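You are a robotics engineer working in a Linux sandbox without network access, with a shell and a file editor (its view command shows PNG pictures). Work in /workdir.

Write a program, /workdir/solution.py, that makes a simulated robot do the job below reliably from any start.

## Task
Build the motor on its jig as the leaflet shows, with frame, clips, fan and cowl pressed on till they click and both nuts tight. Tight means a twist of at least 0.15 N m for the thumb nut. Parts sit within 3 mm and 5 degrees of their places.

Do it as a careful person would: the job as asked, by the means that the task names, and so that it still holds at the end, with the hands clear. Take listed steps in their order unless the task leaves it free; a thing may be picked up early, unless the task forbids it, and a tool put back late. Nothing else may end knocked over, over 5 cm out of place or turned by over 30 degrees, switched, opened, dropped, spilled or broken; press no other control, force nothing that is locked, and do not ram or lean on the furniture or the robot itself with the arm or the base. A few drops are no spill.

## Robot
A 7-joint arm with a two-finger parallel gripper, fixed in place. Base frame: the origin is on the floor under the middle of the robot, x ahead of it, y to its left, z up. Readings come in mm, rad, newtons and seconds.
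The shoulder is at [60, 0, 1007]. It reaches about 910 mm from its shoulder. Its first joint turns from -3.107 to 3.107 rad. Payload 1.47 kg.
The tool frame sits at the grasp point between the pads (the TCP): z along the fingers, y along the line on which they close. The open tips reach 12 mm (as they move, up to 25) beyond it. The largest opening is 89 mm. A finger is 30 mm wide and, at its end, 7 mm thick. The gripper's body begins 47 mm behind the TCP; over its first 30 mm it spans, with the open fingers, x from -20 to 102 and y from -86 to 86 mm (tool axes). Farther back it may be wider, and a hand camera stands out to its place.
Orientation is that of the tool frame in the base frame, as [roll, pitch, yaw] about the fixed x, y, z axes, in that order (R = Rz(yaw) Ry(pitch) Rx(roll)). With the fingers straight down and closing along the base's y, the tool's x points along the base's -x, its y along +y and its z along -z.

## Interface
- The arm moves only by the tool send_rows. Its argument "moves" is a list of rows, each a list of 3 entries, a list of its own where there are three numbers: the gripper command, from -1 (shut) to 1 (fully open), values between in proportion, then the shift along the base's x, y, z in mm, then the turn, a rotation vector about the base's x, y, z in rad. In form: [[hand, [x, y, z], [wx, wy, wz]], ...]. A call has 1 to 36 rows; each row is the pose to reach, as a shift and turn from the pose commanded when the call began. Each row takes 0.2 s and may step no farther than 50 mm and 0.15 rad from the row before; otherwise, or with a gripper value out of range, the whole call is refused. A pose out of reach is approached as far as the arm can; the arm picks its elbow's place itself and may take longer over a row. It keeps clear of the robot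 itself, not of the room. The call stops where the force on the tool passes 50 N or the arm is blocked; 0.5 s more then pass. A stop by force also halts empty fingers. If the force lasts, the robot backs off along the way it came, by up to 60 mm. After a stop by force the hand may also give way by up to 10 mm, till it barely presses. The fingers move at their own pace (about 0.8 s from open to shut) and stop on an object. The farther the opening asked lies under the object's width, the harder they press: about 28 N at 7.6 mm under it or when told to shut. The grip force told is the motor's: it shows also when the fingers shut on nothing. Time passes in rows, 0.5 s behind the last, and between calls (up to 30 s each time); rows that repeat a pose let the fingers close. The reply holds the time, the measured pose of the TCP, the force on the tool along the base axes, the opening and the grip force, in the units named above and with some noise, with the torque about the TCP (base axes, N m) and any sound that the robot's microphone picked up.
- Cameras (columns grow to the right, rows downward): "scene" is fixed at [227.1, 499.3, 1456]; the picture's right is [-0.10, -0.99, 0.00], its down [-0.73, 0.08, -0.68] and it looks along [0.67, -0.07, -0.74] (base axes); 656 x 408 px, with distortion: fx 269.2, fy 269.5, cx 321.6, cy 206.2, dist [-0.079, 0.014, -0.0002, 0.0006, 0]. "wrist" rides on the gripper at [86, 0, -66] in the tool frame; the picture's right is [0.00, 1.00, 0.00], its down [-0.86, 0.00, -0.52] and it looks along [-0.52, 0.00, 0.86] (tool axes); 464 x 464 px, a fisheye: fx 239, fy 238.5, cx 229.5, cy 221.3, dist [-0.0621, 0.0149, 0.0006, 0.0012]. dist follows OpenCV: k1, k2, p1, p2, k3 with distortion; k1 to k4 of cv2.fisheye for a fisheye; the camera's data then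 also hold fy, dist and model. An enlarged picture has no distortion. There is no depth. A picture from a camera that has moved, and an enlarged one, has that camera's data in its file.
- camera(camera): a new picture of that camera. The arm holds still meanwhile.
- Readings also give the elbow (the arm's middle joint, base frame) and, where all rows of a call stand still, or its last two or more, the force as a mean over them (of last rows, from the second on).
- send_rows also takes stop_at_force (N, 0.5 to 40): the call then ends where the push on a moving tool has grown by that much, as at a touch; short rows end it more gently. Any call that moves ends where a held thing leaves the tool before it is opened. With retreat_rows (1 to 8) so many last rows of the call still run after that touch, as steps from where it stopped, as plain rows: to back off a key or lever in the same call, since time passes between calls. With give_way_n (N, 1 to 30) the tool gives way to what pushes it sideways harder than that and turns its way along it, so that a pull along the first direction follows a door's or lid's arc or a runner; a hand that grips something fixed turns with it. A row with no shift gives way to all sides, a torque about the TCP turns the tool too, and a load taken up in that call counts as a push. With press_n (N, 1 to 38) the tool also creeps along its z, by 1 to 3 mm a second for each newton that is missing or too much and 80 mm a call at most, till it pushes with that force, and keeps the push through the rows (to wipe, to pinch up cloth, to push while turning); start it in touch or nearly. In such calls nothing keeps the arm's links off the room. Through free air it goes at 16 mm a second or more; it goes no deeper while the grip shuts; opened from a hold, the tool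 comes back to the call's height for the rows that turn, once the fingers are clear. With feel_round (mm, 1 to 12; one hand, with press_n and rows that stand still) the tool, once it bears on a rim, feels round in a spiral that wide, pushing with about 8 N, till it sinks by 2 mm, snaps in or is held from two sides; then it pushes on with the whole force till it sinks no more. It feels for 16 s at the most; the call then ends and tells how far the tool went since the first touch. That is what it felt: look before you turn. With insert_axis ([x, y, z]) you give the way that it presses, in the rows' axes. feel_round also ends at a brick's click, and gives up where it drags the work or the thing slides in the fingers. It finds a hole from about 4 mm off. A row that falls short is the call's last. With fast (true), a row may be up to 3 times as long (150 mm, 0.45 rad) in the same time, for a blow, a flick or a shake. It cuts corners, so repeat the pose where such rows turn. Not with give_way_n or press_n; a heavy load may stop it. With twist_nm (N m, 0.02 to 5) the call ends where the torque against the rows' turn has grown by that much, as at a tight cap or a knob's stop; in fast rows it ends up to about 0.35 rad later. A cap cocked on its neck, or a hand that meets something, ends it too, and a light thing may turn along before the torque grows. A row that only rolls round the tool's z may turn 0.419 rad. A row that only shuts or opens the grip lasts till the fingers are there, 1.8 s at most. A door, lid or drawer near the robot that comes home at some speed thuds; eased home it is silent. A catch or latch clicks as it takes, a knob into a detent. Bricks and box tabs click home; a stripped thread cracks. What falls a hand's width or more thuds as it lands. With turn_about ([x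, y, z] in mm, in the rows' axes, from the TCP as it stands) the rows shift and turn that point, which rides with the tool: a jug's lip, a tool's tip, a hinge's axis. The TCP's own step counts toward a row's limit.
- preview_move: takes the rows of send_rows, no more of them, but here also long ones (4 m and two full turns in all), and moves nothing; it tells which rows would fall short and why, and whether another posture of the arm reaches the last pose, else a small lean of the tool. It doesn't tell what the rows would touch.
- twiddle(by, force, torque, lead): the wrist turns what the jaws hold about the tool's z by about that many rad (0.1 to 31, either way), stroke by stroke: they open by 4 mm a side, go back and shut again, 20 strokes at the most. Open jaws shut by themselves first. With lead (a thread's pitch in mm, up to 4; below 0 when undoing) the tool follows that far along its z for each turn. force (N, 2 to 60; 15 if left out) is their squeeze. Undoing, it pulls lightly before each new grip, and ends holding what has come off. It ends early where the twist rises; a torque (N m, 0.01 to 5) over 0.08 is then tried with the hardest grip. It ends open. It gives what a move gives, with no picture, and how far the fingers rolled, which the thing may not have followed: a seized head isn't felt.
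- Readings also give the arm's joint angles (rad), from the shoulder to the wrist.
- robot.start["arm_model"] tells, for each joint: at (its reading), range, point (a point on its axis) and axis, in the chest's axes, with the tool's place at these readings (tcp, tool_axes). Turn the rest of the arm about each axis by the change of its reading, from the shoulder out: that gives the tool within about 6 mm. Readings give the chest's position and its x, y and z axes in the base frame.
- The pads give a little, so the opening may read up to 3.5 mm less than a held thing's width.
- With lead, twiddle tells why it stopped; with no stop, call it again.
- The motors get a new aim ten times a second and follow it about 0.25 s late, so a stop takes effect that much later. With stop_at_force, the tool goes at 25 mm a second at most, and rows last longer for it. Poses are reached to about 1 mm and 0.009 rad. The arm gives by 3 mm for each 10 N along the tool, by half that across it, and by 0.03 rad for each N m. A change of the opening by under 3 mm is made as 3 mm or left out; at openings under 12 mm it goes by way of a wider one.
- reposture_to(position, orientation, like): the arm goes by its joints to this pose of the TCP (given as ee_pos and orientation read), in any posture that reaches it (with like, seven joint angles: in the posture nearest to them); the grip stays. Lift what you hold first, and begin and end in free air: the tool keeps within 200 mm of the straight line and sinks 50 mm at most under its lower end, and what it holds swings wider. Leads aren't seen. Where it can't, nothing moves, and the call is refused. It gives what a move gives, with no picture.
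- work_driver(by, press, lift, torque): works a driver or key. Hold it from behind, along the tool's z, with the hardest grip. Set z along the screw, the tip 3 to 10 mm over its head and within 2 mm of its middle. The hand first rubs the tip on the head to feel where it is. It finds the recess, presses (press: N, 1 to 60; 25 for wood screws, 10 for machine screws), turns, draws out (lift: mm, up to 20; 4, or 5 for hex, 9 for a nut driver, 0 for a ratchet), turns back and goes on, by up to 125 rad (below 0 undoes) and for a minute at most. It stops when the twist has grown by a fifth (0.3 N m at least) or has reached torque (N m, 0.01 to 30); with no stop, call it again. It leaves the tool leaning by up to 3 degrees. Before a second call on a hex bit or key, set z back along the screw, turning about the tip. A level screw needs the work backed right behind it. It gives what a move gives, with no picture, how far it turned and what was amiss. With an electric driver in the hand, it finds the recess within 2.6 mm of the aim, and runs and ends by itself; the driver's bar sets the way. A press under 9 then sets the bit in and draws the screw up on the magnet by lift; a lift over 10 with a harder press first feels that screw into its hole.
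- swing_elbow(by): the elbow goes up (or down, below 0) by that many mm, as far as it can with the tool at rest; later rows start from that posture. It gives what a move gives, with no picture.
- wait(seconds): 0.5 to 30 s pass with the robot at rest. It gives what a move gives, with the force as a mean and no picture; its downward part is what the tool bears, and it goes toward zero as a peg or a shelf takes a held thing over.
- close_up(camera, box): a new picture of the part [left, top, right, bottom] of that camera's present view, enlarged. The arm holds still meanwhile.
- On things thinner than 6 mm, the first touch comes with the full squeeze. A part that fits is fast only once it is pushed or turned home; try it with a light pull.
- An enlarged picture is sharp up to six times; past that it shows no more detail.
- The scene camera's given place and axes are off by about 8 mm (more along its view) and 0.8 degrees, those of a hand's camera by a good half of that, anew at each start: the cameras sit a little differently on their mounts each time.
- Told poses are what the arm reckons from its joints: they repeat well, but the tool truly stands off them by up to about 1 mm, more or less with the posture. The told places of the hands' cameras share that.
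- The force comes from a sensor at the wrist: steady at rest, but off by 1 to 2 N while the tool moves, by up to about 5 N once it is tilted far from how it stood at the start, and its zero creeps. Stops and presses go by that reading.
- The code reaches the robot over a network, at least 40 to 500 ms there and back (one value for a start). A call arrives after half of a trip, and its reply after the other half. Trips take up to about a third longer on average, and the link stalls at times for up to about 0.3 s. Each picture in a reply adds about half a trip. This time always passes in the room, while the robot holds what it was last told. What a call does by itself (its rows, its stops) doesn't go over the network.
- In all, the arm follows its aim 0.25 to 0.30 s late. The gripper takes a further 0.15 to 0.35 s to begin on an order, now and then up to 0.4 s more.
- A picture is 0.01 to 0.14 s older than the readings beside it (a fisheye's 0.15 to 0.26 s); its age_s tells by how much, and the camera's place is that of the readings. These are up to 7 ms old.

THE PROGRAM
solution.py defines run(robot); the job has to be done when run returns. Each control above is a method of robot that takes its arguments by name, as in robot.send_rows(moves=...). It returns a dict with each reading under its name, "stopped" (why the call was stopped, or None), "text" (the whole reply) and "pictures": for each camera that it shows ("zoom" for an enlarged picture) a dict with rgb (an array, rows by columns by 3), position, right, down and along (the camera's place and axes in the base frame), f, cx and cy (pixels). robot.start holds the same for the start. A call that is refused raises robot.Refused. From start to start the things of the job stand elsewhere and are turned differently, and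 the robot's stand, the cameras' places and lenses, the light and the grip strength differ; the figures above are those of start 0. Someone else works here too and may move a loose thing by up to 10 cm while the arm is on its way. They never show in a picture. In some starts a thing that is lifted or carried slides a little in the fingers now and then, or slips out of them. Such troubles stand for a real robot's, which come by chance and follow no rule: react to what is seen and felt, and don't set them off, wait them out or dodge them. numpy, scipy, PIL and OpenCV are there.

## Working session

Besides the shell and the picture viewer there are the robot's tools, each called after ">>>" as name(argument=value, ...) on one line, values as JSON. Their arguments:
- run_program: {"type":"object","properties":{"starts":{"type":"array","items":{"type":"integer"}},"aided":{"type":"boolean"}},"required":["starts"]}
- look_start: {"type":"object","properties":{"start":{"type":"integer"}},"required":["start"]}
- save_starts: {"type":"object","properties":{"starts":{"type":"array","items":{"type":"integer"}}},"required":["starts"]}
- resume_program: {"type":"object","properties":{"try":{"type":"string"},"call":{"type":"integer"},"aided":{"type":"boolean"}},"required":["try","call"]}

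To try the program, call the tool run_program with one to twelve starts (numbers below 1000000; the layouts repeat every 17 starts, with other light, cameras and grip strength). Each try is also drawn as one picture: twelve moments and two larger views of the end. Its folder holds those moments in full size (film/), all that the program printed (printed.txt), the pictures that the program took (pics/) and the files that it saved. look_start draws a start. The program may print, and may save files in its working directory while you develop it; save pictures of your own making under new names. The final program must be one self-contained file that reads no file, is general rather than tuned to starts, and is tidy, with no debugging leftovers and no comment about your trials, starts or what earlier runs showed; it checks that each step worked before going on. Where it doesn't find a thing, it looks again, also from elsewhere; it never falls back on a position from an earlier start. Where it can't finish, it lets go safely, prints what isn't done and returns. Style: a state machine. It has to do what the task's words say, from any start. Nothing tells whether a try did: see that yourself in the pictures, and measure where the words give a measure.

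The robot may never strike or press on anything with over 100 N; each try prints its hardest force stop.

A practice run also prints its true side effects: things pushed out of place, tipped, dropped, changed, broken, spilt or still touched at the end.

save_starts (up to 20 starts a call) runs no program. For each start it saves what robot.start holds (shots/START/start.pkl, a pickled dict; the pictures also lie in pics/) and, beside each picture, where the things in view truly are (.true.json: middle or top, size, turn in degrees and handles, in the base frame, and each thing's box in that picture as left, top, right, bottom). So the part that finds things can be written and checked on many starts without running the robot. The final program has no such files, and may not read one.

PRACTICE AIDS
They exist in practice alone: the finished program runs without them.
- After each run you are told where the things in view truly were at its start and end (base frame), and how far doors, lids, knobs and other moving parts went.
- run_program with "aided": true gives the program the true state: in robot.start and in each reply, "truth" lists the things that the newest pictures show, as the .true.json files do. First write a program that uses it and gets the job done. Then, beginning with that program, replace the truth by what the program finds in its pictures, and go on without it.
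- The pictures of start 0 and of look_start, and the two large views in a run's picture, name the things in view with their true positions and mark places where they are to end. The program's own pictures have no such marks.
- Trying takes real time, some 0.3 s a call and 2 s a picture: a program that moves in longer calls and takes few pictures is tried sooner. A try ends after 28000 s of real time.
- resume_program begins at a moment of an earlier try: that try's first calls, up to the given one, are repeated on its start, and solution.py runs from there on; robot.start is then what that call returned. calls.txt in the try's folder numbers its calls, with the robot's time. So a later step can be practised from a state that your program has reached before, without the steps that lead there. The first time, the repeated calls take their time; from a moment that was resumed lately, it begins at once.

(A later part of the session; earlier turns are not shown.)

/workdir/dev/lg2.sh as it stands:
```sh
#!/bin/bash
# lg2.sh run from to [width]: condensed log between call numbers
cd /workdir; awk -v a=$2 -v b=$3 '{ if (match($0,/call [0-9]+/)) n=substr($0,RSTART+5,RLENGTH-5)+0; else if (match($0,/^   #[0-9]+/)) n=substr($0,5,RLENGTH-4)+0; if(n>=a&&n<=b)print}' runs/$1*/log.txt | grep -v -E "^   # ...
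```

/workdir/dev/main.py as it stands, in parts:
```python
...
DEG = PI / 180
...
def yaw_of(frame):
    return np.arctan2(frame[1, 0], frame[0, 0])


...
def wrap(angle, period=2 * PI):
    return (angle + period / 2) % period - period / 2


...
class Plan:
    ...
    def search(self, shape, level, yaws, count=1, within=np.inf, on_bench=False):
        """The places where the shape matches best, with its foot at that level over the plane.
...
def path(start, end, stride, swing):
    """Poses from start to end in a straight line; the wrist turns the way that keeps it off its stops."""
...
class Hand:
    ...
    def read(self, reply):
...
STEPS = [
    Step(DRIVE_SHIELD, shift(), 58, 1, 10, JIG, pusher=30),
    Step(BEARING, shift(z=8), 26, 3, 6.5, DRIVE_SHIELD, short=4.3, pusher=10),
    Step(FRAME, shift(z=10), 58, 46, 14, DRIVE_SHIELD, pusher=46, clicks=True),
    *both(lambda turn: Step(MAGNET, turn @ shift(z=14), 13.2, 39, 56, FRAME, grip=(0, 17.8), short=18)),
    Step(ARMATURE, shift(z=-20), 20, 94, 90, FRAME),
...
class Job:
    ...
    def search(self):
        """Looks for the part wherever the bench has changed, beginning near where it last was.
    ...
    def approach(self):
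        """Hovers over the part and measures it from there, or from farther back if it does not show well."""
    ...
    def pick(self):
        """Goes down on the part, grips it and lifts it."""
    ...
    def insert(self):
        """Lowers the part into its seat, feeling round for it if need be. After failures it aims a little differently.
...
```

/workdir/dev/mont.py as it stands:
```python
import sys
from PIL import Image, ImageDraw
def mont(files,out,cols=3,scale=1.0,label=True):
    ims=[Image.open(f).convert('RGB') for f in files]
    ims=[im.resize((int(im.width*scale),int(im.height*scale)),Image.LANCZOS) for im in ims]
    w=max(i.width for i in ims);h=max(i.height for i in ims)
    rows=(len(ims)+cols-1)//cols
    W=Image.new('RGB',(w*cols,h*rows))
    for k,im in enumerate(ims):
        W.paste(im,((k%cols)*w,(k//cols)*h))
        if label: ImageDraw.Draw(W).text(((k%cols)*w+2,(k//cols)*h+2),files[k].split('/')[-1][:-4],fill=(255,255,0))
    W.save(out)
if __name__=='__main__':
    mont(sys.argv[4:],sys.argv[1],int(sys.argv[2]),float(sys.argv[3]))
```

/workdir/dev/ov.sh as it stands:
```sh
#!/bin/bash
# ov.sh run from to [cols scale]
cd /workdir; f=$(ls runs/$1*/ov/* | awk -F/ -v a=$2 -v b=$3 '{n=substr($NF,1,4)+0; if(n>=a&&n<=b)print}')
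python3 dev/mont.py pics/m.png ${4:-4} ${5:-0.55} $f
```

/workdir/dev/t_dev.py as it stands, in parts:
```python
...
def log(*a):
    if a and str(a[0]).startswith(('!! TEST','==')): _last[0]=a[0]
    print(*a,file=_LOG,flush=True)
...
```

>>> run_program(starts=[65,66,67,68,69,70,71,72])

```text
start 65: the program ran to its end; ended at 2738 s after 897 calls; force stops 0; side effects: none; picture: runs/033_start65/film.png
truly, at the start (base frame, mm): drive end shield middle [360.0, 284.0, 752.0], turned -42.0 degrees; small ball bearing middle [765.0, 197.0, 762.0], turned -45.0 degrees; small ball bearing middle [804.0, 158.0, 762.0], turned -45.0 degrees; curved magnet middle [287.0, 354.0, 767.0], turned -15.0 degrees; curved magnet middle [295.0, 428.0, 767.0], turned 143.0 degrees; small armature middle [400.0, 520.0, 821.0], turned -45.0 degrees; brush plate middle [861.0, 101.0, 764.0], turned -45.0 degrees; small carbon brush middle [545.0, 48.0, 747.0], turned -61.0 degrees; spacer sleeve middle [664.0, -63.0, 750.0], turned -45.0 degrees; small carbon brush middle [602.0, 34.0, 747.0], turned -16.0 degrees; spacer sleeve middle [735.0, -108.0, 750.0], turned -10.0 degrees; fan end shield middle [403.0, 354.0, 748.0], turned -48.0 degrees; motor frame middle [523.0, 412.0, 795.0], turned -41.0 degrees; brush clip middle [546.0, 102.0, 748.0], turned -58.0 degrees; thumb nut middle [692.0, 14.0, 747.0], turned -65.0 degrees; brush clip middle [599.0, 90.0, 748.0], turned -44.0 degrees
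truly, at the end (base frame, mm): drive end shield middle [595.0, 254.0, 786.0], turned -46.0 degrees; small armature middle [595.0, 254.0, 827.0], turned -151.0 degrees; brush plate middle [595.0, 254.0, 850.0], turned -46.0 degrees; fan end shield middle [595.0, 254.0, 878.0], turned 134.0 degrees; motor frame middle [595.0, 254.0, 839.0], turned 134.0 degrees; thumb nut middle [625.0, 223.0, 889.0], turned -137.0 degrees; thumb nut middle [565.0, 285.0, 889.0], turned -113.0 degrees; cooling fan middle [619.0, 222.0, 904.0], turned -102.0 degrees; fan cowl middle [745.0, 59.0, 752.0], turned -47.0 degrees; leaflet middle [695.0, 514.0, 873.0], turned -45.0 degrees
  s2 bring #90: frame was lost or held up on the way
  step 2 done after 1 setbacks
  s4 pick #157: magnet did not come up with the fingers
  step 4 done after 1 setbacks
test drop step 7 brush call 229 row 0/27
  step 7 done after 1 setbacks
test drop step 8 brush call 263 row 4/28
  step 8 done after 1 setbacks
test drop step 10 clip call 327 row 12/23
  step 10 done after 3 setbacks
test drop step 17 fan call 559 row 15/27
  s17 approach #579: fan is not where it was
  s17 approach #652: fan is not where it was
  s17 approach #700: fan is not where it was
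  s17 approach #711: fan is not where it was
  s17 pick #724: fingers did not close on the fan
  s17 approach #757: fan is not where it was
  s17 approach #780: fan is not where it was
  s17 choose #790: fingers cannot get at the fan
  s17 approach #804: fan is not where it was
  s17 choose #814: fingers cannot get at the fan
  s17 approach #828: fan is not where it was
  s17 choose #838: fingers cannot get at the fan
  s17 approach #856: fan is not where it was
  s17 choose #866: fingers cannot get at the fan
  s17 choose #881: fingers cannot get at the fan
  s17 approach #895: fan is not where it was
Not done: fan, cowl ().
built 17 real 2735

start 66: the program ran to its end; ended at 1811 s after 679 calls; force stops 0; side effects: none; picture: runs/033_start66/film.png
truly, at the start (base frame, mm): drive end shield middle [375.0, 267.0, 752.0], turned -19.0 degrees; small ball bearing middle [765.0, 197.0, 762.0], turned -45.0 degrees; small ball bearing middle [804.0, 158.0, 762.0], turned -45.0 degrees; curved magnet middle [325.0, 502.0, 767.0], turned -66.0 degrees; curved magnet middle [334.0, 412.0, 767.0], turned 105.0 degrees; small armature middle [400.0, 520.0, 821.0], turned -45.0 degrees; brush plate middle [861.0, 101.0, 764.0], turned -45.0 degrees; small carbon brush middle [583.0, 28.0, 747.0], turned -12.0 degrees; spacer sleeve middle [793.0, 23.0, 750.0], turned -42.0 degrees; small carbon brush middle [659.0, -31.0, 747.0], turned -14.0 degrees; spacer sleeve middle [686.0, -77.0, 750.0], turned -57.0 degrees; fan end shield middle [457.0, 374.0, 748.0], turned -45.0 degrees; motor frame middle [516.0, 460.0, 795.0], turned -36.0 degrees; brush clip middle [589.0, 81.0, 748.0], turned -3.0 degrees; thumb nut middle [687.0, 19.0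, 747.0], turned -48.0 degrees; brush clip middle [617.0, 9.0, 748.0], turned -58.0 degrees
truly, at the end (base frame, mm): drive end shield middle [594.0, 255.0, 786.0], turned -46.0 degrees; brush plate middle [594.0, 255.0, 850.0], turned -46.0 degrees; spacer sleeve middle [565.0, 286.0, 860.0], turned -73.0 degrees; fan end shield middle [594.0, 255.0, 878.0], turned -46.0 degrees; motor frame middle [594.0, 255.0, 839.0], turned 134.0 degrees; thumb nut middle [564.0, 286.0, 889.0], turned -119.0 degrees; thumb nut middle [624.0, 224.0, 889.0], turned -99.0 degrees; cooling fan middle [595.0, 255.0, 891.0], turned -89.0 degrees; fan cowl middle [594.0, 255.0, 894.0], turned -88.0 degrees; leaflet middle [792.0, 465.0, 873.0], turned -56.0 degrees
test drop step 0 drive end shield call 49 row 6/20
  step 0 done after 1 setbacks
test drop step 2 frame call 103 row 8/20
  s2 approach #116: frame is not where it was
  s2 approach #127: frame is not where it was
  s2 approach #140: frame is not where it was
  s2 approach #153: frame is not where it was
  s2 pick #168: fingers met something on their way to th
  s2 approach #181: frame is not where it was
  s2 approach #192: frame is not where it was
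  s2 approach #205: frame is not where it was
  s2 insert #232: frame does not go in
  step 2 done after 10 setbacks
  step 4 done after 1 setbacks
test drop step 7 brush call 355 row 4/32
  step 7 done after 1 setbacks
test drop step 10 clip call 439 row 1/29
  step 10 done after 1 setbacks
The motor is built.
built 19 real 1630

start 67: the program ran to its end; ended at 1158 s after 369 calls; force stops 0; side effects: none; picture: runs/033_start67/film.png
truly, at the start (base frame, mm): drive end shield middle [344.0, 318.0, 752.0], turned -35.0 degrees; small ball bearing middle [765.0, 197.0, 762.0], turned -45.0 degrees; small ball bearing middle [804.0, 158.0, 762.0], turned -45.0 degrees; curved magnet middle [250.0, 376.0, 767.0], turned -64.0 degrees; curved magnet middle [399.0, 418.0, 767.0], turned 139.0 degrees; small armature middle [400.0, 520.0, 821.0], turned -45.0 degrees; brush plate middle [861.0, 101.0, 764.0], turned -45.0 degrees; small carbon brush middle [597.0, 51.0, 747.0], turned -48.0 degrees; spacer sleeve middle [702.0, 100.0, 750.0], turned -80.0 degrees; small carbon brush middle [575.0, 73.0, 747.0], turned -14.0 degrees; spacer sleeve middle [663.0, -87.0, 750.0], turned -60.0 degrees; fan end shield middle [479.0, 358.0, 748.0], turned -38.0 degrees; motor frame middle [592.0, 404.0, 795.0], turned -25.0 degrees; brush clip middle [481.0, 99.0, 748.0], turned -50.0 degrees; thumb nut middle [703.0, -9.0, 747.0], turned -50.0 degrees; brush clip middle [585.0, 17.0, 748.0], turned -26.0 degrees
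truly, at the end (base frame, mm): drive end shield middle [595.0, 255.0, 786.0], turned -45.0 degrees; small ball bearing middle [804.0, 158.0, 762.0], turned -45.0 degrees; curved magnet middle [582.0, 242.0, 815.0], turned 134.0 degrees; curved magnet middle [607.0, 267.0, 815.0], turned -44.0 degrees; small armature middle [639.0, 509.0, 757.0], turned 38.0 degrees; brush plate middle [861.0, 101.0, 764.0], turned -45.0 degrees; small carbon brush middle [597.0, 51.0, 747.0], turned -48.0 degrees; spacer sleeve middle [702.0, 100.0, 750.0], turned -80.0 degrees; small carbon brush middle [575.0, 73.0, 747.0], turned -14.0 degrees; spacer sleeve middle [663.0, -87.0, 750.0], turned -60.0 degrees; fan end shield middle [479.0, 358.0, 748.0], turned -38.0 degrees; motor frame middle [595.0, 255.0, 839.0], turned -45.0 degrees; brush clip middle [481.0, 99.0, 748.0], turned -50.0 degrees; thumb nut middle [703.0, -9.0, 747.0], turned -50.0 degrees; brush clip middle [585.0, 17.0, 748.0], turned -26.0 degrees; thumb nut middle [807.0, -4.0, 747.0], turned -46.0 degrees
  s0 bring #52: drive end shield was lost or held up on 
  step 0 done after 1 setbacks
test drop step 5 armature call 174 row 6/33
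  s5 recover #177: armature does not show in the fingers
  nudge 187
  nudge 199
  nudge 211
  nudge 223
  nudge 235
  nudge 247
  nudge 259
  nudge 271
  nudge 283
  nudge 295
  nudge 307
  nudge 319
  nudge 331
  nudge 343
  nudge 355
  s5 choose #367: rmature is to be had
Not done: armature, brush plate, brush, brush, clip, clip, sleeve, sleeve, bearing, fan end shield, thumb nut, thumb nut, fan, cowl ().
built 5 real 1067

start 68: the program ran to its end; ended at 1757 s after 628 calls; force stops 0; side effects: none; picture: runs/033_start68/film.png
truly, at the start (base frame, mm): drive end shield middle [334.0, 317.0, 752.0], turned -24.0 degrees; small ball bearing middle [765.0, 197.0, 762.0], turned -45.0 degrees; small ball bearing middle [804.0, 159.0, 762.0], turned -43.0 degrees; curved magnet middle [297.0, 513.0, 767.0], turned -61.0 degrees; curved magnet middle [380.0, 438.0, 767.0], turned 177.0 degrees; small armature middle [400.0, 520.0, 821.0], turned -45.0 degrees; brush plate middle [861.0, 101.0, 764.0], turned -45.0 degrees; small carbon brush middle [577.0, 80.0, 747.0], turned -69.0 degrees; spacer sleeve middle [763.0, -39.0, 750.0], turned -66.0 degrees; small carbon brush middle [595.0, 8.0, 747.0], turned -24.0 degrees; spacer sleeve middle [747.0, -102.0, 750.0], turned -66.0 degrees; fan end shield middle [433.0, 361.0, 748.0], turned -45.0 degrees; motor frame middle [506.0, 427.0, 795.0], turned -19.0 degrees; brush clip middle [508.0, 115.0, 748.0], turned -36.0 degrees; thumb nut middle [695.0, -2.0, 747.0], turned -30.0 degrees; brush clip middle [644.0, 37.0, 748.0], turned -32.0 degrees
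truly, at the end (base frame, mm): drive end shield middle [594.0, 254.0, 786.0], turned -45.0 degrees; brush plate middle [594.0, 255.0, 850.0], turned -45.0 degrees; spacer sleeve middle [564.0, 285.0, 860.0], turned 33.0 degrees; fan end shield middle [594.0, 254.0, 878.0], turned 135.0 degrees; motor frame middle [594.0, 254.0, 839.0], turned -45.0 degrees; thumb nut middle [624.0, 224.0, 889.0], turned -100.0 degrees; brush clip middle [609.0, 269.0, 859.0], turned -46.0 degrees; thumb nut middle [564.0, 285.0, 889.0], turned -144.0 degrees; cooling fan middle [594.0, 255.0, 891.0], turned -54.0 degrees; fan cowl middle [594.0, 254.0, 894.0], turned -85.0 degrees; leaflet middle [817.0, 447.0, 873.0], turned -50.0 degrees
test drop step 3 magnet call 111 row 15/45
  step 3 done after 2 setbacks
  step 4 done after 2 setbacks
test drop step 7 brush call 266 row 10/25
  step 7 done after 1 setbacks
test drop step 12 sleeve call 398 row 8/48
  step 12 done after 2 setbacks
test drop step 14 fan end shield call 466 row 9/26
  step 14 done after 1 setbacks
The motor is built.
built 19 real 1429

start 69: the program ran to its end; ended at 2200 s after 721 calls; force stops 0; side effects: none; picture: runs/033_start69/film.png
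truly, at the start (base frame, mm): drive end shield middle [404.0, 265.0, 752.0], turned -58.0 degrees; small ball bearing middle [765.0, 197.0, 762.0], turned -45.0 degrees; small ball bearing middle [804.0, 158.0, 762.0], turned -45.0 degrees; curved magnet middle [314.0, 364.0, 767.0], turned -17.0 degrees; curved magnet middle [266.0, 403.0, 767.0], turned 165.0 degrees; small armature middle [400.0, 520.0, 821.0], turned -45.0 degrees; brush plate middle [861.0, 101.0, 764.0], turned -45.0 degrees; small carbon brush middle [575.0, 20.0, 747.0], turned -67.0 degrees; spacer sleeve middle [630.0, -58.0, 750.0], turned -42.0 degrees; small carbon brush middle [542.0, 54.0, 747.0], turned -39.0 degrees; spacer sleeve middle [743.0, -76.0, 750.0], turned -48.0 degrees; fan end shield middle [408.0, 385.0, 748.0], turned -46.0 degrees; motor frame middle [495.0, 436.0, 795.0], turned -59.0 degrees; brush clip middle [593.0, 100.0, 748.0], turned -10.0 degrees; thumb nut middle [697.0, -2.0, 747.0], turned -42.0 degrees; brush clip middle [630.0, 115.0, 748.0], turned -24.0 degrees
truly, at the end (base frame, mm): drive end shield middle [595.0, 254.0, 786.0], turned 134.0 degrees; small armature middle [595.0, 254.0, 827.0], turned -150.0 degrees; brush plate middle [595.0, 254.0, 850.0], turned -46.0 degrees; fan end shield middle [595.0, 254.0, 878.0], turned 134.0 degrees; motor frame middle [595.0, 254.0, 839.0], turned -46.0 degrees; thumb nut middle [625.0, 223.0, 889.0], turned -113.0 degrees; cooling fan middle [608.0, 227.0, 901.0], turned -56.0 degrees; fan cowl middle [747.0, 65.0, 752.0], turned -34.0 degrees; leaflet middle [765.0, 438.0, 873.0], turned -42.0 degrees
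test drop step 9 clip call 235 row 1/23
  step 9 done after 1 setbacks
test drop step 10 clip call 274 row 0/25
  s10 approach #287: clip is not where it was
  step 10 done after 3 setbacks
test drop step 11 sleeve call 340 row 0/35
  step 11 done after 1 setbacks
  s14 bring #419: fan end shield was lost or held up on th
  step 14 done after 1 setbacks
test drop step 17 fan call 526 row 15/27
  s17 pick #546: fingers did not close on the fan
  s17 pick #562: fingers did not close on the fan
  s17 approach #573: fan is not where it was
  s17 approach #584: fan is not where it was
  s17 approach #595: fan is not where it was
  s17 approach #606: fan is not where it was
  s17 pick #621: fingers did not close on the fan
  s17 choose #640: fingers cannot get at the fan
  s17 choose #647: fingers cannot get at the fan
  s17 approach #666: fan is not where it was
  s17 choose #676: fingers cannot get at the fan
  s17 choose #683: fingers cannot get at the fan
  s17 choose #694: fingers cannot get at the fan
  s17 choose #701: fingers cannot get at the fan
  s17 choose #712: fingers cannot get at the fan
  s17 choose #719: fingers cannot get at the fan
Not done: fan, cowl ().
built 17 real 2226

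start 70: the program ran to its end; ended at 1364 s after 470 calls; force stops 0; side effects: none; picture: runs/033_start70/film.png
truly, at the start (base frame, mm): drive end shield middle [341.0, 290.0, 752.0], turned -25.0 degrees; small ball bearing middle [765.0, 197.0, 762.0], turned -45.0 degrees; small ball bearing middle [804.0, 158.0, 762.0], turned -45.0 degrees; curved magnet middle [272.0, 496.0, 767.0], turned -17.0 degrees; curved magnet middle [321.0, 425.0, 767.0], turned 131.0 degrees; small armature middle [400.0, 520.0, 821.0], turned -45.0 degrees; brush plate middle [861.0, 101.0, 764.0], turned -45.0 degrees; small carbon brush middle [696.0, 106.0, 747.0], turned -69.0 degrees; spacer sleeve middle [652.0, 132.0, 750.0], turned -15.0 degrees; small carbon brush middle [604.0, 13.0, 747.0], turned -55.0 degrees; spacer sleeve middle [666.0, -86.0, 750.0], turned -35.0 degrees; fan end shield middle [459.0, 370.0, 748.0], turned -43.0 degrees; motor frame middle [599.0, 382.0, 795.0], turned -29.0 degrees; brush clip middle [629.0, 80.0, 748.0], turned -54.0 degrees; thumb nut middle [690.0, 23.0, 747.0], turned -58.0 degrees; brush clip middle [588.0, 95.0, 748.0], turned -49.0 degrees
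truly, at the end (base frame, mm): drive end shield middle [595.0, 254.0, 786.0], turned -47.0 degrees; small ball bearing middle [595.0, 254.0, 786.0], turned -108.0 degrees; small ball bearing middle [804.0, 158.0, 762.0], turned -45.0 degrees; curved magnet middle [582.0, 242.0, 815.0], turned 133.0 degrees; curved magnet middle [607.0, 259.0, 815.0], turned -73.0 degrees; small armature middle [436.0, 307.0, 758.0], turned -109.0 degrees; brush plate middle [861.0, 101.0, 764.0], turned -45.0 degrees; small carbon brush middle [696.0, 106.0, 747.0], turned -69.0 degrees; spacer sleeve middle [652.0, 132.0, 750.0], turned -15.0 degrees; small carbon brush middle [604.0, 13.0, 747.0], turned -55.0 degrees; spacer sleeve middle [666.0, -86.0, 750.0], turned -35.0 degrees; fan end shield middle [459.0, 370.0, 748.0], turned -43.0 degrees; motor frame middle [595.0, 254.0, 839.0], turned -47.0 degrees; brush clip middle [629.0, 80.0, 748.0], turned -54.0 degrees; thumb nut middle [690.0, 23.0, 747.0], turned -58.0 degrees; brush clip middle [588.0, 95.0, 748.0], turned -49.0 degrees
test drop step 2 frame call 87 row 3/15
  s2 approach #100: frame is not where it was
  s2 approach #113: frame is not where it was
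  s2 pick #128: frame did not come up with the fingers
  s2 approach #142: frame is not where it was
  step 2 done after 5 setbacks
test drop step 4 magnet call 209 row 0/50
  step 4 done after 1 setbacks
  s5 insert #255: armature does not go in
  s5 insert #265: armature does not go in
  s5 insert #275: armature does not go in
  s5 insert #285: armature does not go in
  s5 insert #308: armature does not go in
  s5 insert #318: armature does not go in
  s5 insert #329: armature does not go in
  s5 insert #339: armature does not go in
  s5 insert #364: armature does not go in
  s5 insert #375: armature does not go in
  s5 insert #385: armature does not go in
  s5 insert #395: armature does not go in
  s5 bring #413: armature was lost or held up on the way
  s5 insert #423: armature does not go in
  s5 bring #427: armature does not show in the fingers
  s5 insert #439: armature does not go in
  s5 insert #463: armature does not go in
Not done: armature, brush plate, brush, brush, clip, clip, sleeve, sleeve, bearing, fan end shield, thumb nut, thumb nut, fan, cowl ().
built 5 real 1149

start 71: the program ran to its end; ended at 1510 s after 583 calls; force stops 0; side effects: none; picture: runs/033_start71/film.png
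truly, at the start (base frame, mm): drive end shield middle [426.0, 229.0, 752.0], turned -41.0 degrees; small ball bearing middle [765.0, 197.0, 762.0], turned -45.0 degrees; small ball bearing middle [804.0, 158.0, 762.0], turned -45.0 degrees; curved magnet middle [326.0, 266.0, 767.0], turned -68.0 degrees; curved magnet middle [359.0, 420.0, 767.0], turned 161.0 degrees; small armature middle [400.0, 520.0, 821.0], turned -45.0 degrees; brush plate middle [861.0, 101.0, 764.0], turned -45.0 degrees; small carbon brush middle [534.0, 86.0, 747.0], turned -41.0 degrees; spacer sleeve middle [696.0, 100.0, 750.0], turned -44.0 degrees; small carbon brush middle [643.0, 14.0, 747.0], turned -69.0 degrees; spacer sleeve middle [668.0, -13.0, 750.0], turned -73.0 degrees; fan end shield middle [488.0, 404.0, 748.0], turned -44.0 degrees; motor frame middle [605.0, 408.0, 795.0], turned -38.0 degrees; brush clip middle [541.0, 174.0, 748.0], turned -55.0 degrees; thumb nut middle [700.0, 26.0, 747.0], turned -47.0 degrees; brush clip middle [612.0, 103.0, 748.0], turned -71.0 degrees
truly, at the end (base frame, mm): drive end shield middle [594.0, 255.0, 786.0], turned -45.0 degrees; brush plate middle [594.0, 256.0, 850.0], turned -45.0 degrees; spacer sleeve middle [564.0, 286.0, 860.0], turned -61.0 degrees; fan end shield middle [594.0, 255.0, 878.0], turned -45.0 degrees; motor frame middle [594.0, 255.0, 839.0], turned -45.0 degrees; thumb nut middle [624.0, 225.0, 889.0], turned -117.0 degrees; thumb nut middle [563.0, 286.0, 889.0], turned 164.0 degrees; cooling fan middle [594.0, 255.0, 891.0], turned -75.0 degrees; fan cowl middle [594.0, 255.0, 894.0], turned -97.0 degrees; leaflet middle [706.0, 552.0, 873.0], turned -52.0 degrees
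test drop step 6 brush plate call 169 row 16/35
  step 6 done after 1 setbacks
test drop step 7 brush call 204 row 10/25
  step 7 done after 1 setbacks
test drop step 8 brush call 257 row 10/27
  s8 approach #270: brush is not where it was
  step 8 done after 3 setbacks
  step 10 done after 1 setbacks
test drop step 15 thumb nut call 440 row 11/33
  step 15 done after 1 setbacks
The motor is built.
built 19 real 1482

start 72: the program ran to its end; ended at 1973 s after 738 calls; force stops 0; side effects: none; picture: runs/033_start72/film.png
truly, at the start (base frame, mm): drive end shield middle [442.0, 211.0, 752.0], turned -15.0 degrees; small ball bearing middle [765.0, 197.0, 762.0], turned -45.0 degrees; small ball bearing middle [804.0, 158.0, 762.0], turned -45.0 degrees; curved magnet middle [271.0, 309.0, 767.0], turned -33.0 degrees; curved magnet middle [334.0, 466.0, 767.0], turned 160.0 degrees; small armature middle [400.0, 520.0, 821.0], turned -45.0 degrees; brush plate middle [861.0, 101.0, 764.0], turned -45.0 degrees; small carbon brush middle [596.0, 40.0, 747.0], turned -40.0 degrees; spacer sleeve middle [630.0, -24.0, 750.0], turned -65.0 degrees; small carbon brush middle [600.0, 6.0, 747.0], turned -47.0 degrees; spacer sleeve middle [717.0, -113.0, 750.0], turned -24.0 degrees; fan end shield middle [420.0, 392.0, 748.0], turned -55.0 degrees; motor frame middle [563.0, 416.0, 795.0], turned -68.0 degrees; brush clip middle [492.0, 105.0, 748.0], turned -34.0 degrees; thumb nut middle [678.0, 15.0, 747.0], turned -36.0 degrees; brush clip middle [540.0, 68.0, 748.0], turned -55.0 degrees
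truly, at the end (base frame, mm): drive end shield middle [595.0, 255.0, 786.0], turned -46.0 degrees; brush plate middle [595.0, 255.0, 850.0], turned -46.0 degrees; fan end shield middle [595.0, 254.0, 878.0], turned 134.0 degrees; motor frame middle [595.0, 255.0, 839.0], turned 134.0 degrees; thumb nut middle [565.0, 285.0, 889.0], turned 29.0 degrees; thumb nut middle [625.0, 224.0, 889.0], turned -129.0 degrees; cooling fan middle [595.0, 255.0, 891.0], turned -108.0 degrees; fan cowl middle [595.0, 254.0, 894.0], turned -105.0 degrees; leaflet middle [751.0, 458.0, 873.0], turned -45.0 degrees
test drop step 3 magnet call 119 row 0/51
  step 3 done after 1 setbacks
test drop step 4 magnet call 155 row 14/35
  step 4 done after 2 setbacks
test drop step 8 brush call 267 row 0/29
  step 8 done after 2 setbacks
  s12 approach #386: sleeve is not where it was
  s12 approach #472: sleeve is not where it was
  step 12 done after 3 setbacks
  s14 insert #532: fan end shield does not go in
  step 14 done after 1 setbacks
test drop step 16 thumb nut call 592 row 8/36
  step 16 done after 4 setbacks
The motor is built.
built 19 real 1609
```

```bash
cd /workdir; dev/lg2.sh 033_start70 222 268 220 | cut -c1-190; dev/ov.sh 033_start70 226 257 4 0.55
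```

```text
 #222 8 {'stop': 6} t550 p[-398.5 -55.6 29.8] F[ 0. -0.6 0.2] w24.9
== 4 magnet bring call 224 real 547
 fit 0227_2_magnet s0.88 n113 J[-45.37 0.76 128.09] yaw179.1 up[0.23 0.2 ]
 fit 0228_3_frame s0.72 n359 J[ 0.12 -0.26 10.23] yaw0.9 up[-0.07 0.04]
 slip [-0.6 -0.31 0.01] [-0.07 -0.11 0.9 ]
== 4 magnet insert call 228 real 556
 #232 12 {'stop': 5} t575 p[ 1.5 -17.7 95.4] F[-0.3 -0.2 -0.6] w13.2
== 4 magnet check call 234 real 565
 fit 0240_5_magnet s0.93 n127 J[-0.35 -0.56 13.86] yaw179.9 up[0.16 0.32]
 fit 0240_7_magnet s0.93 n127 J[-0.35 -0.56 13.86] yaw179.9 up[0.16 0.32]
== 4 magnet count_in call 240 real 568
 grasp at [399.75 519.92 867.11] wrist 3 tilt 0 room 57 cost 17 span 20.0
 fit 0242_8_armature s0.81 n470 J[-324.83 50.65 -25.88] yaw104.9 up[-0.08 -0.13]
 #243 16 {'stop': 6} t593 p[-324.9 50.8 93.5] F[ 0. -0.6 0.3] w31.9
== 5 armature bring call 245 real 572
 fit 0247_9_armature s0.79 n356 J[-45.3 -1.18 128.21] yaw1.1 up[-0.09 0.07]
 fit 0248_0_frame s0.83 n355 J[-0.02 -0.22 10.36] yaw1.0 up[0.01 0.03]
 slip [-0.28 -0.36 0.04] [0.05 0.21 0. ]
== 5 armature insert call 248 real 577
 #252 25 {'stop': 5} t614 p[ -0.4 -0.5 140.6] F[-0.2 -0.6 -2.5] w19.6 stopped in row 16
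 #253 2 {'pres': 10, 'feel': 3, 'inse': [0, 0, -1]} t631 p[ 0.6 -3.1 140.5] F[0.9 0.9 3.1] w19.6 the tool went since the first touch: [-1.0, -2.4, -0.2]
 #255 30 {'stop': 5} t639 p[ 0.6 -4.1 192.4] F[ 0.1 -0.5 -4.2] w19.6
!! SETBACK insert the armature does not go in
 fit 0257_1_armature s0.81 n359 J[-0.19 -3.51 72.33] yaw0.9 up[ 0.05 -0. ]
== 5 armature bring call 257 real 603
 fit 0259_2_armature s0.77 n354 J[-45.77 -0.7 128.12] yaw1.0 up[ 0.59 -0.05]
 fit 0260_3_frame s0.84 n354 J[ 0.06 -0.57 10.4 ] yaw-0.3 up[0.03 0.04]
 slip [-0.16 -0.12 -0.36] [-0.06 -0.65 0. ]
== 5 armature insert call 260 real 606
 #262 25 {'stop': 5} t650 p[ -0.2 -1.2 140.2] F[-0.7 -0.6 -2.6] w19.6 stopped in row 15
 #263 2 {'pres': 10, 'feel': 3, 'inse': [0, 0, -1]} t668 p[ 5.7 1.3 137.7] F[-0.7 -0.9 3.2] w19.6 the tool went since the first touch: [5.6, -2.2, -2.8]
 #265 32 {'stop': 5} t676 p[ 5.7 1.2 192.9] F[ 0.3 -0.5 -4.1] w19.6
!! SETBACK insert the armature does not go in
 fit 0267_4_armature s0.61 n371 J[ 1.27 0.32 72.88] yaw0.9 up[2.43 0.77]
 fit 0267_5_armature s0.79 n353 J[-10.18 -0.74 72.15] yaw0.7 up[8.27 1.26]
== 5 armature bring call 267 real 630
 fit 0269_6_armature s0.42 n357 J[-45.93 -0.3 128.46] yaw-0.3 up[ 0.58 -0.06]
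 fit 0269_7_armature s0.76 n346 J[-57.04 -1.35 130. ] yaw-0.4 up[6.73 0.5 ]
 fit 0270_8_frame s0.82 n365 J[ 0.48 0.42 10.52] yaw-1.0 up[0.1 0.05]
 slip [-0.17 0.28 -1. ] [-0.49 -6.42 0.03]
```

View /workdir/pics/m.png

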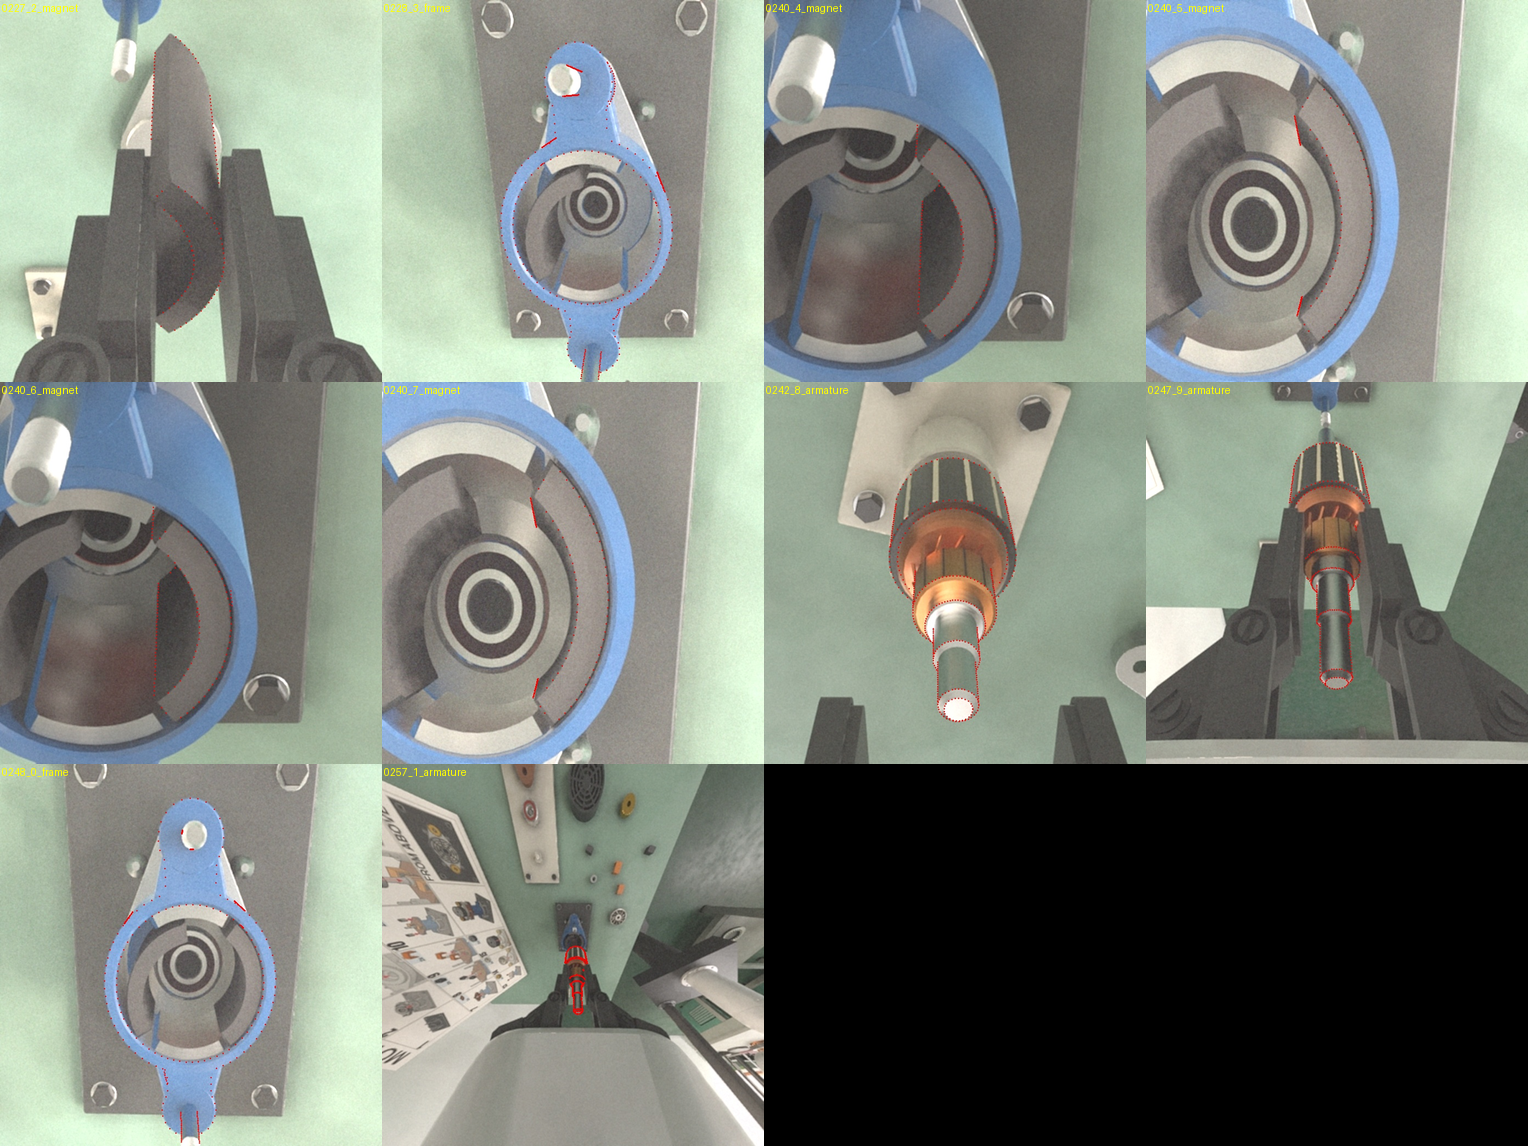

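```bash
cd /workdir; dev/lg2.sh 033_start70 176 206 220 | cut -c1-190; dev/ov.sh 033_start70 186 204 4 0.55; python3 - <<'E'
import re,glob,collections,numpy as np,os,sys
sys.path.insert(0,'/workdir/dev')
from main import *
rows=collections.defaultdict(list)
for d in sorted(glob.glob('/workdir/runs/02[7-9]*')+glob.glob('/workdir/runs/03*')):
    if not os.path.exists(d+'/log.txt'): continue
    L=open(d+'/log.txt').read()
    for m in re.finditer(r'== (\d+) ([a-z ]+) check call (\d+).*\n((?:[^=].*\n)*)== \d+ [a-z ]+ (count_in|fasten)',L):
        k=int(m[1]); fs=re.findall(r'fit \S+ s([\d.]+) n\d+ J\[(.*?)\] yaw(\S+) up\[(.*?)\]',m[4])[-2:]
        f=max(fs,key=lambda f:float(f[0])); P=np.array([float(x) for x in f[1].split()]); S=STEPS[k].seat; sh=STEPS[k].shape
        dy=abs(wrap(float(f[2])*DEG-yaw_of(S),sh.period))/DEG if sh.period else 0
        rows[k].append((float(f[0]),np.linalg.norm(P[:2]-S[:2,3]),P[2]-S[2,3],dy,np.linalg.norm([float(x) for x in f[3].split()]),os.path.basename(d)))
for k in sorted(rows):
    a=np.array([r[:5] for r in rows[k]]); s=np.sort(a,0)
    print(k,STEPS[k].shape.name[:8],len(a),'score min',s[:3,0],'xy',s[-3:,1].round(1),'z',s[[0,-2,-1],2].round(1),'yaw',s[-3:,3].round(1),'tilt',s[-2:,4].round(1))
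E
```

```text
 fit 0178_1_magnet s0.93 n163 J[-312.49 -55.08 -33.99] yaw175.8 up[-0. -0.07]
 #181 8 {'stop': 6} t461 p[-313.5 -72.2 30.2] F[ 0.1 -0.1 0.2] w25.3
== 3 magnet bring call 183 real 493
 fit 0186_2_magnet s0.78 n104 J[-44.78 1.36 127.7 ] yaw3.8 up[ 0.98 -0.37]
 fit 0187_3_frame s0.76 n342 J[ 0.12 0.6 10.21] yaw-0.1 up[-0.01 0.01]
 TEST aim off [-0.76 0.59 0. ]
 slip [-0.14 -0.12 0.64] [ 0.28 -0.92 -3.5 ]
== 3 magnet insert call 187 real 502
 #191 12 {'stop': 5} t482 p[ -0.8 18.6 132.6] F[ 0. -0.1 0.4] w11.7 stopped in row 4:
 #192 2 {'pres': 10, 'feel': 3, 'inse': [0, 0, -1]} t493 p[-3.8 15.2 95.2] F[-1.3 -0.8 1.4] w11.7 the tool went since the first touch: [-4.5, -0.3, -37.3] stopped in row 2: it sank and bears
== 3 magnet check call 194 real 518
 fit 0200_5_magnet s0.57 n143 J[ 1.69 1.56 14.93] yaw1.1 up[-2.14 -0.42]
 fit 0200_7_magnet s0.60 n134 J[ 1.55 1.77 14.86] yaw1.5 up[-2.01 -0.63]
== 3 magnet count_in call 200 real 522
 grasp at [272.41 496.57 804.07] wrist 96 tilt 0 room 49 cost 17 span 13.2
 fit 0203_8_magnet s0.87 n163 J[-390.28 -72.23 -34.04] yaw27.7 up[ 0.09 -0.07]
0 drive en 56 score min [0.6  0.68 0.71] xy [0.9 1.  1.1] z [-0.7  0.3  0.6] yaw [0.4 0.4 0.5] tilt [0.4 0.5]
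1 bearing 55 score min [0.66 0.68 0.7 ] xy [0.9 0.9 1.1] z [-0.8  0.6  0.7] yaw [0. 0. 0.] tilt [0.5 0.6]
2 frame 53 score min [0.57 0.57 0.58] xy [1.2 1.3 1.4] z [-0.6  0.7  0.8] yaw [0.6 0.7 0.8] tilt [0.4 0.5]
3 magnet 53 score min [0.58 0.6  0.66] xy [2.  2.1 2.4] z [-1.3  1.1  1.4] yaw [3.  3.2 3.4] tilt [0.8 2.1]
4 magnet 52 score min [0.55 0.61 0.64] xy [1.5 1.7 2. ] z [-2.6  0.6  0.9] yaw [2.4 2.6 2.7] tilt [1.3 1.7]
5 armature 49 score min [0.49 0.5  0.51] xy [1.6 1.7 1.7] z [-1.   0.7  0.8] yaw [0. 0. 0.] tilt [0.3 0.5]
6 brush pl 47 score min [0.57 0.58 0.59] xy [1.  1.1 1.6] z [-1.5  0.3  0.3] yaw [1.3 1.7 1.9] tilt [0.7 0.7]
7 brush 47 score min [0.57 0.67 0.72] xy [2.1 2.3 3. ] z [-1.   1.1  1.3] yaw [2.4 2.5 3.3] tilt [2.3 2.9]
8 brush 46 score min [0.64 0.67 0.68] xy [1.8 1.8 2.3] z [-0.7  1.3  1.5] yaw [1.7 2.7 3.2] tilt [2.6 2.6]
9 clip 46 score min [0.64 0.67 0.67] xy [1.7 1.8 2.2] z [-1.1  1.1  1.2] yaw [1.6 1.7 2.2] tilt [1.  1.1]
10 clip 46 score min [0.66 0.71 0.72] xy [1.4 1.4 1.5] z [-1.3  1.4  1.6] yaw [1.5 1.6 1.9] tilt [1.2 1.4]
11 sleeve 46 score min [0.67 0.69 0.73] xy [1.4 1.6 2. ] z [-0.9  0.6  0.7] yaw [0. 0. 0.] tilt [0.6 0.7]
12 sleeve 46 score min [0.66 0.66 0.66] xy [2.1 2.1 2.5] z [-0.8  0.9  1.1] yaw [0. 0. 0.] tilt [0.5 0.6]
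13 bearing 44 score min [0.66 0.68 0.68] xy [1.4 1.5 1.8] z [-0.9  0.6  1. ] yaw [0. 0. 0.] tilt [0.8 0.9]
14 fan end  43 score min [0.67 0.68 0.69] xy [1.6 1.6 1.8] z [-0.5  0.5  0.8] yaw [1.6 1.6 1.9] tilt [0.6 0.6]
15 thumb nu 43 score min [0.71 0.71 0.72] xy [1.7 1.9 2. ] z [5.1 6.6 6.8] yaw [0. 0. 0.] tilt [0.6 0.7]
16 thumb nu 41 score min [0.67 0.67 0.68] xy [1.9 2.  2.5] z [5.2 6.8 6.8] yaw [0. 0. 0.] tilt [0.7 0.9]
17 fan 38 score min [0.71 0.72 0.73] xy [1.9 1.9 1.9] z [-0.4  0.8  1. ] yaw [0. 0. 0.] tilt [0.5 0.5]
18 cowl 38 score min [0.53 0.54 0.55] xy [1.7 1.7 1.9] z [-0.7  0.6  0.8] yaw [0. 0. 0.] tilt [0.5 0.6]
```

View /workdir/pics/m.png

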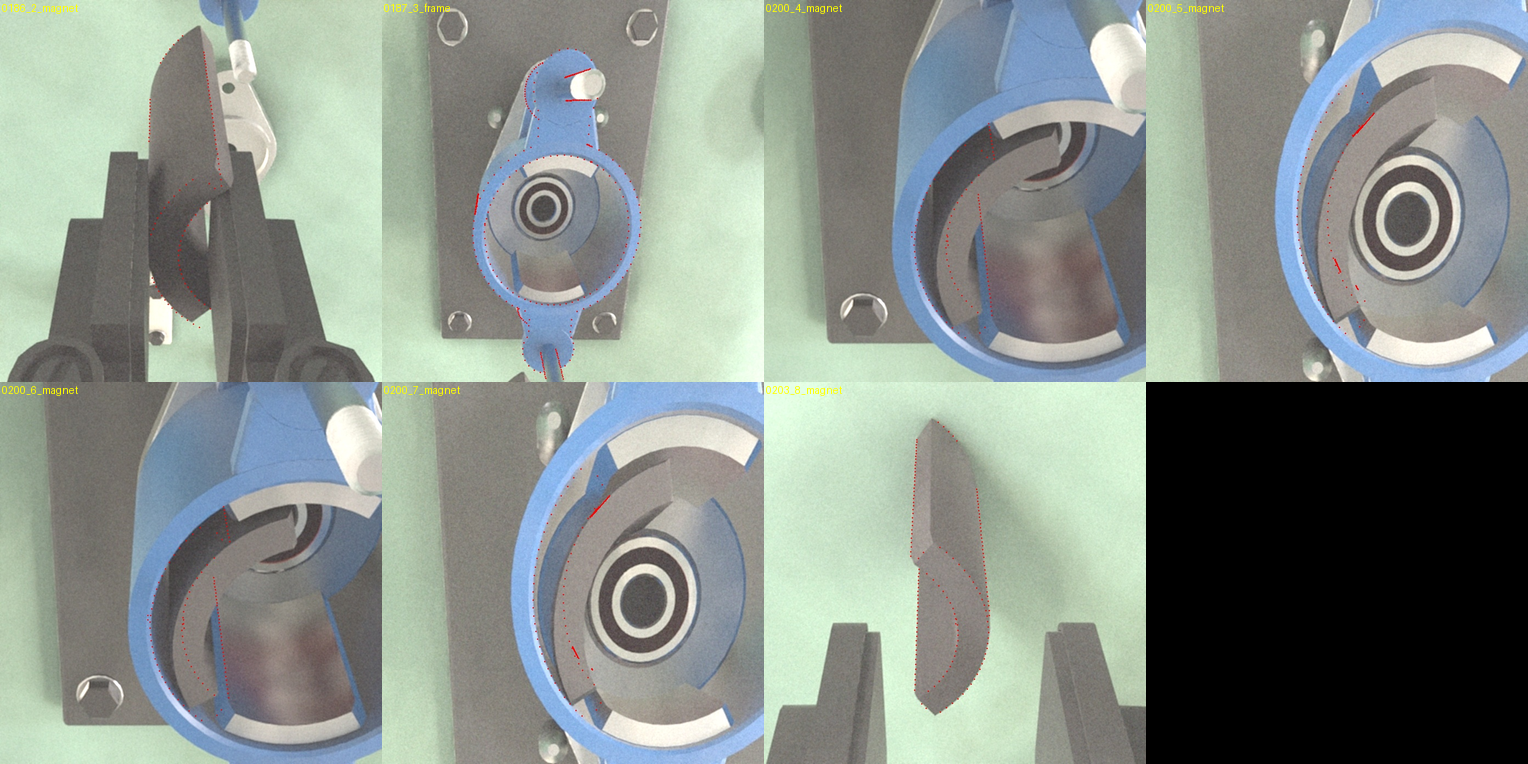

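```bash
cd /workdir; cat > dev/x33.py <<'E'
import re,glob,collections,numpy as np,os
out=[]
for d in sorted(glob.glob('/workdir/runs/02[5-9]*')+glob.glob('/workdir/runs/03*')):
    if not os.path.exists(d+'/log.txt'): continue
    L=open(d+'/log.txt').read()
    for m in re.finditer(r'grasp at .*tilt (\d+).*span 13.2\n== \d magnet approach.*\n((?:[^=].*\n)*)== \d magnet pick.*\n((?:[^=].*\n)*)== (\d) magnet bring call (\d+).*\n((?:[^=].*\n)*)== \d magnet insert.*\n((?:[^=].*\n)*)',L):
        ap,pk,br,ins=m[2],m[3],m[6],m[7]
        w=float(re.findall(r' w([\d.]+)',pk)[-1]); sl=re.search(r'slip \[(.*?)\] \[(.*?)\]',br); s=[float(x) for x in (sl[1]+' '+sl[2]).split()]
        f=re.findall(r'fit \S+ s([\d.]+) n\d+ J\[(.*?)\] yaw(\S+)',ap)[-1]; P=np.array([float(x) for x in f[1].split()]); y=np.radians(float(f[2]))
        ps=[np.array([float(x) for x in q.split()]) for q in re.findall(r' p\[(.*?)\]',pk)]
        ex=[((p-P)[:2]@[np.cos(y),np.sin(y)]) for p in ps[:2]]
        feel='feel' in ins; dd=''
        if feel:
            q=[np.array([float(x) for x in q.split()]) for q in re.findall(r' p\[(.*?)\]',ins)]; k=[i for i,l in enumerate([l for l in ins.splitlines() if ' p[' in l]) if 'feel' in l][0]; dd=f' moved {np.linalg.norm((q[k]-q[k-2])[:2]):.1f}'
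        out.append((w,f"{os.path.basename(d)[1:]} #{m[5]} tilt{m[1]} w{w} ex{ex[0]:.1f} slipx{s[0]:.1f} yaw{s[5]:.1f} {'feel' if feel else ''}{dd} {'FAIL' if 'SETBACK' in ins else ''} {'off' if 'TEST aim' in br else ''}",feel,s[5],ex[0],int(m[1])))
out.sort()
print(len(out),collections.Counter(o[0] for o in out))
for o in out:
    if o[0]<12.9 or o[2] or abs(o[3])>2: print(o[1])
g=np.array([(o[4],o[3]) for o in out if o[0]>=12.9 and o[5]==0]); print('good ex',np.percentile(g[:,0],[0,10,50,90,100]).round(1),'yaw',np.percentile(g[:,1],[0,10,50,90,100]).round(1))
E
python3 dev/x33.py
```

```text
118 Counter({13.2: 62, 13.3: 36, 13.1: 20})
28_start28 #143 tilt0 w13.1 ex-0.4 slipx-0.1 yaw-2.0 feel moved 0.4  
28_start28 #181 tilt0 w13.1 ex0.0 slipx-0.3 yaw-0.8 feel moved 7.9 FAIL 
29_start38 #184 tilt0 w13.1 ex-0.0 slipx-1.3 yaw-4.5   
29_start38 #249 tilt0 w13.1 ex-0.0 slipx-0.2 yaw-2.5 feel moved 1.8  
30_start46 #132 tilt0 w13.1 ex-0.2 slipx0.2 yaw0.3 feel moved 1.9  
31_start56 #145 tilt0 w13.1 ex-0.1 slipx0.7 yaw3.3   
27_start16 #158 tilt0 w13.2 ex-1.1 slipx-0.1 yaw2.4   
27_start19 #114 tilt0 w13.2 ex-0.8 slipx0.5 yaw2.2   
27_start22 #146 tilt0 w13.2 ex-0.3 slipx0.1 yaw-1.2 feel moved 1.0 FAIL 
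30_start42 #177 tilt0 w13.2 ex0.7 slipx-0.9 yaw-4.0   
31_start55 #139 tilt0 w13.2 ex-0.4 slipx-0.9 yaw-5.2 feel moved 1.7 FAIL 
31_start55 #202 tilt0 w13.2 ex0.1 slipx1.6 yaw1.4 feel moved 4.7 FAIL 
33_start70 #183 tilt0 w13.2 ex-0.2 slipx-0.1 yaw-3.5 feel moved 4.0  off
28_start27 #140 tilt0 w13.3 ex-0.3 slipx0.3 yaw-1.8 feel moved 1.0  
good ex [-1.1 -0.4 -0.   0.4  1. ] yaw [-5.2 -1.3 -0.   1.1  3.3]
```

```bash
cd /workdir; sed -i 's/out.append((w,f"/ws=re.findall(r" w([\\d.]+)",br+ins); w=min(float(x) for x in ws); out.append((w,f"{ws[:5]} /' dev/x33.py; python3 dev/x33.py; grep -A12 "== 3 magnet pick" runs/033_start70/log.txt | cut -c1-120 | head -14
```

```text
118 Counter({13.2: 57, 13.3: 35, 13.1: 15, 12.5: 3, 12.2: 2, 12.4: 2, 11.2: 1, 11.6: 1, 11.7: 1, 12.8: 1})
['12.4', '11.6', '11.6', '11.6', '11.2'] 31_start55 #202 tilt0 w11.2 ex0.1 slipx1.6 yaw1.4 feel moved 4.7 FAIL 
['12.4', '12.4', '12.4', '11.6', '11.6'] 31_start55 #139 tilt0 w11.6 ex-0.4 slipx-0.9 yaw-5.2 feel moved 1.7 FAIL 
['13.2', '12.8', '12.8', '12.8', '11.7'] 33_start70 #183 tilt0 w11.7 ex-0.2 slipx-0.1 yaw-3.5 feel moved 4.0  off
['13.1', '13.1', '12.2', '12.2', '12.2'] 30_start46 #132 tilt0 w12.2 ex-0.2 slipx0.2 yaw0.3 feel moved 1.9  
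['13.3', '12.2', '12.2', '12.2', '12.2'] 28_start27 #140 tilt0 w12.2 ex-0.3 slipx0.3 yaw-1.8 feel moved 1.0  
['12.4', '12.4', '12.4', '12.4'] 27_start22 #146 tilt0 w12.4 ex-0.3 slipx0.1 yaw-1.2 feel moved 1.0 FAIL 
['12.4', '12.4', '12.4', '12.4'] 30_start42 #177 tilt0 w12.4 ex0.7 slipx-0.9 yaw-4.0   
['12.5', '12.5', '12.5', '12.5', '12.5'] 28_start28 #143 tilt0 w12.5 ex-0.4 slipx-0.1 yaw-2.0 feel moved 0.4  
['12.5', '12.5', '12.5', '12.5', '12.5'] 29_start38 #249 tilt0 w12.5 ex-0.0 slipx-0.2 yaw-2.5 feel moved 1.8  
['12.5', '12.5', '12.5', '12.5'] 29_start38 #184 tilt0 w12.5 ex-0.0 slipx-1.3 yaw-4.5   
['13.1', '13.1', '13.1', '12.8', '12.8'] 28_start28 #181 tilt0 w12.8 ex0.0 slipx-0.3 yaw-0.8 feel moved 7.9 FAIL 
['13.1', '13.1', '13.1', '13.1', '13.1'] 31_start56 #145 tilt0 w13.1 ex-0.1 slipx0.7 yaw3.3   
['13.2', '13.2', '13.2', '13.2', '13.2'] 27_start19 #114 tilt0 w13.2 ex-0.8 slipx0.5 yaw2.2   
['13.2', '13.2', '13.2', '13.2'] 27_start16 #158 tilt0 w13.2 ex-1.1 slipx-0.1 yaw2.4   
good ex [-1.1 -0.5 -0.   0.4  1. ] yaw [-1.9 -0.8  0.   1.1  3.3]
== 3 magnet pick call 180 real 491
   #181 8 {'stop': 6} t461 p[-313.5  -72.2   30.2] F[ 0.1 -0.1  0.2] w25.3
   #182 2  t462 p[-313.5  -72.2   30.3] F[ 0.3 -0.1  0.2] w13.2
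   #183 2  t463 p[-314.   -72.7   45.5] F[ 0.1 -0.3 -0.4] w13.2
== 3 magnet bring call 183 real 493
   #184 34  t471 p[-71.8   9.6 192.6] F[ 0.3 -0.8 -0.6] w13.2
   #185 8  t474 p[-45.3  18.6 192.8] F[ 0.  -0.1 -0.4] w12.8
   fit 0186_2_magnet s0.78 n104 J[-44.78   1.36 127.7 ] yaw3.8 up[ 0.98 -0.37]
   fit 0187_3_frame s0.76 n342 J[ 0.12  0.6  10.21] yaw-0.1 up[-0.01  0.01]
   TEST aim off [-0.76  0.59  0.  ]
   slip [-0.14 -0.12  0.64] [ 0.28 -0.92 -3.5 ]
== 3 magnet insert call 187 real 502
   #188 8  t477 p[ -1.4  18.6 139.4] F[ 0.  -0.4 -0.4] w12.8
```

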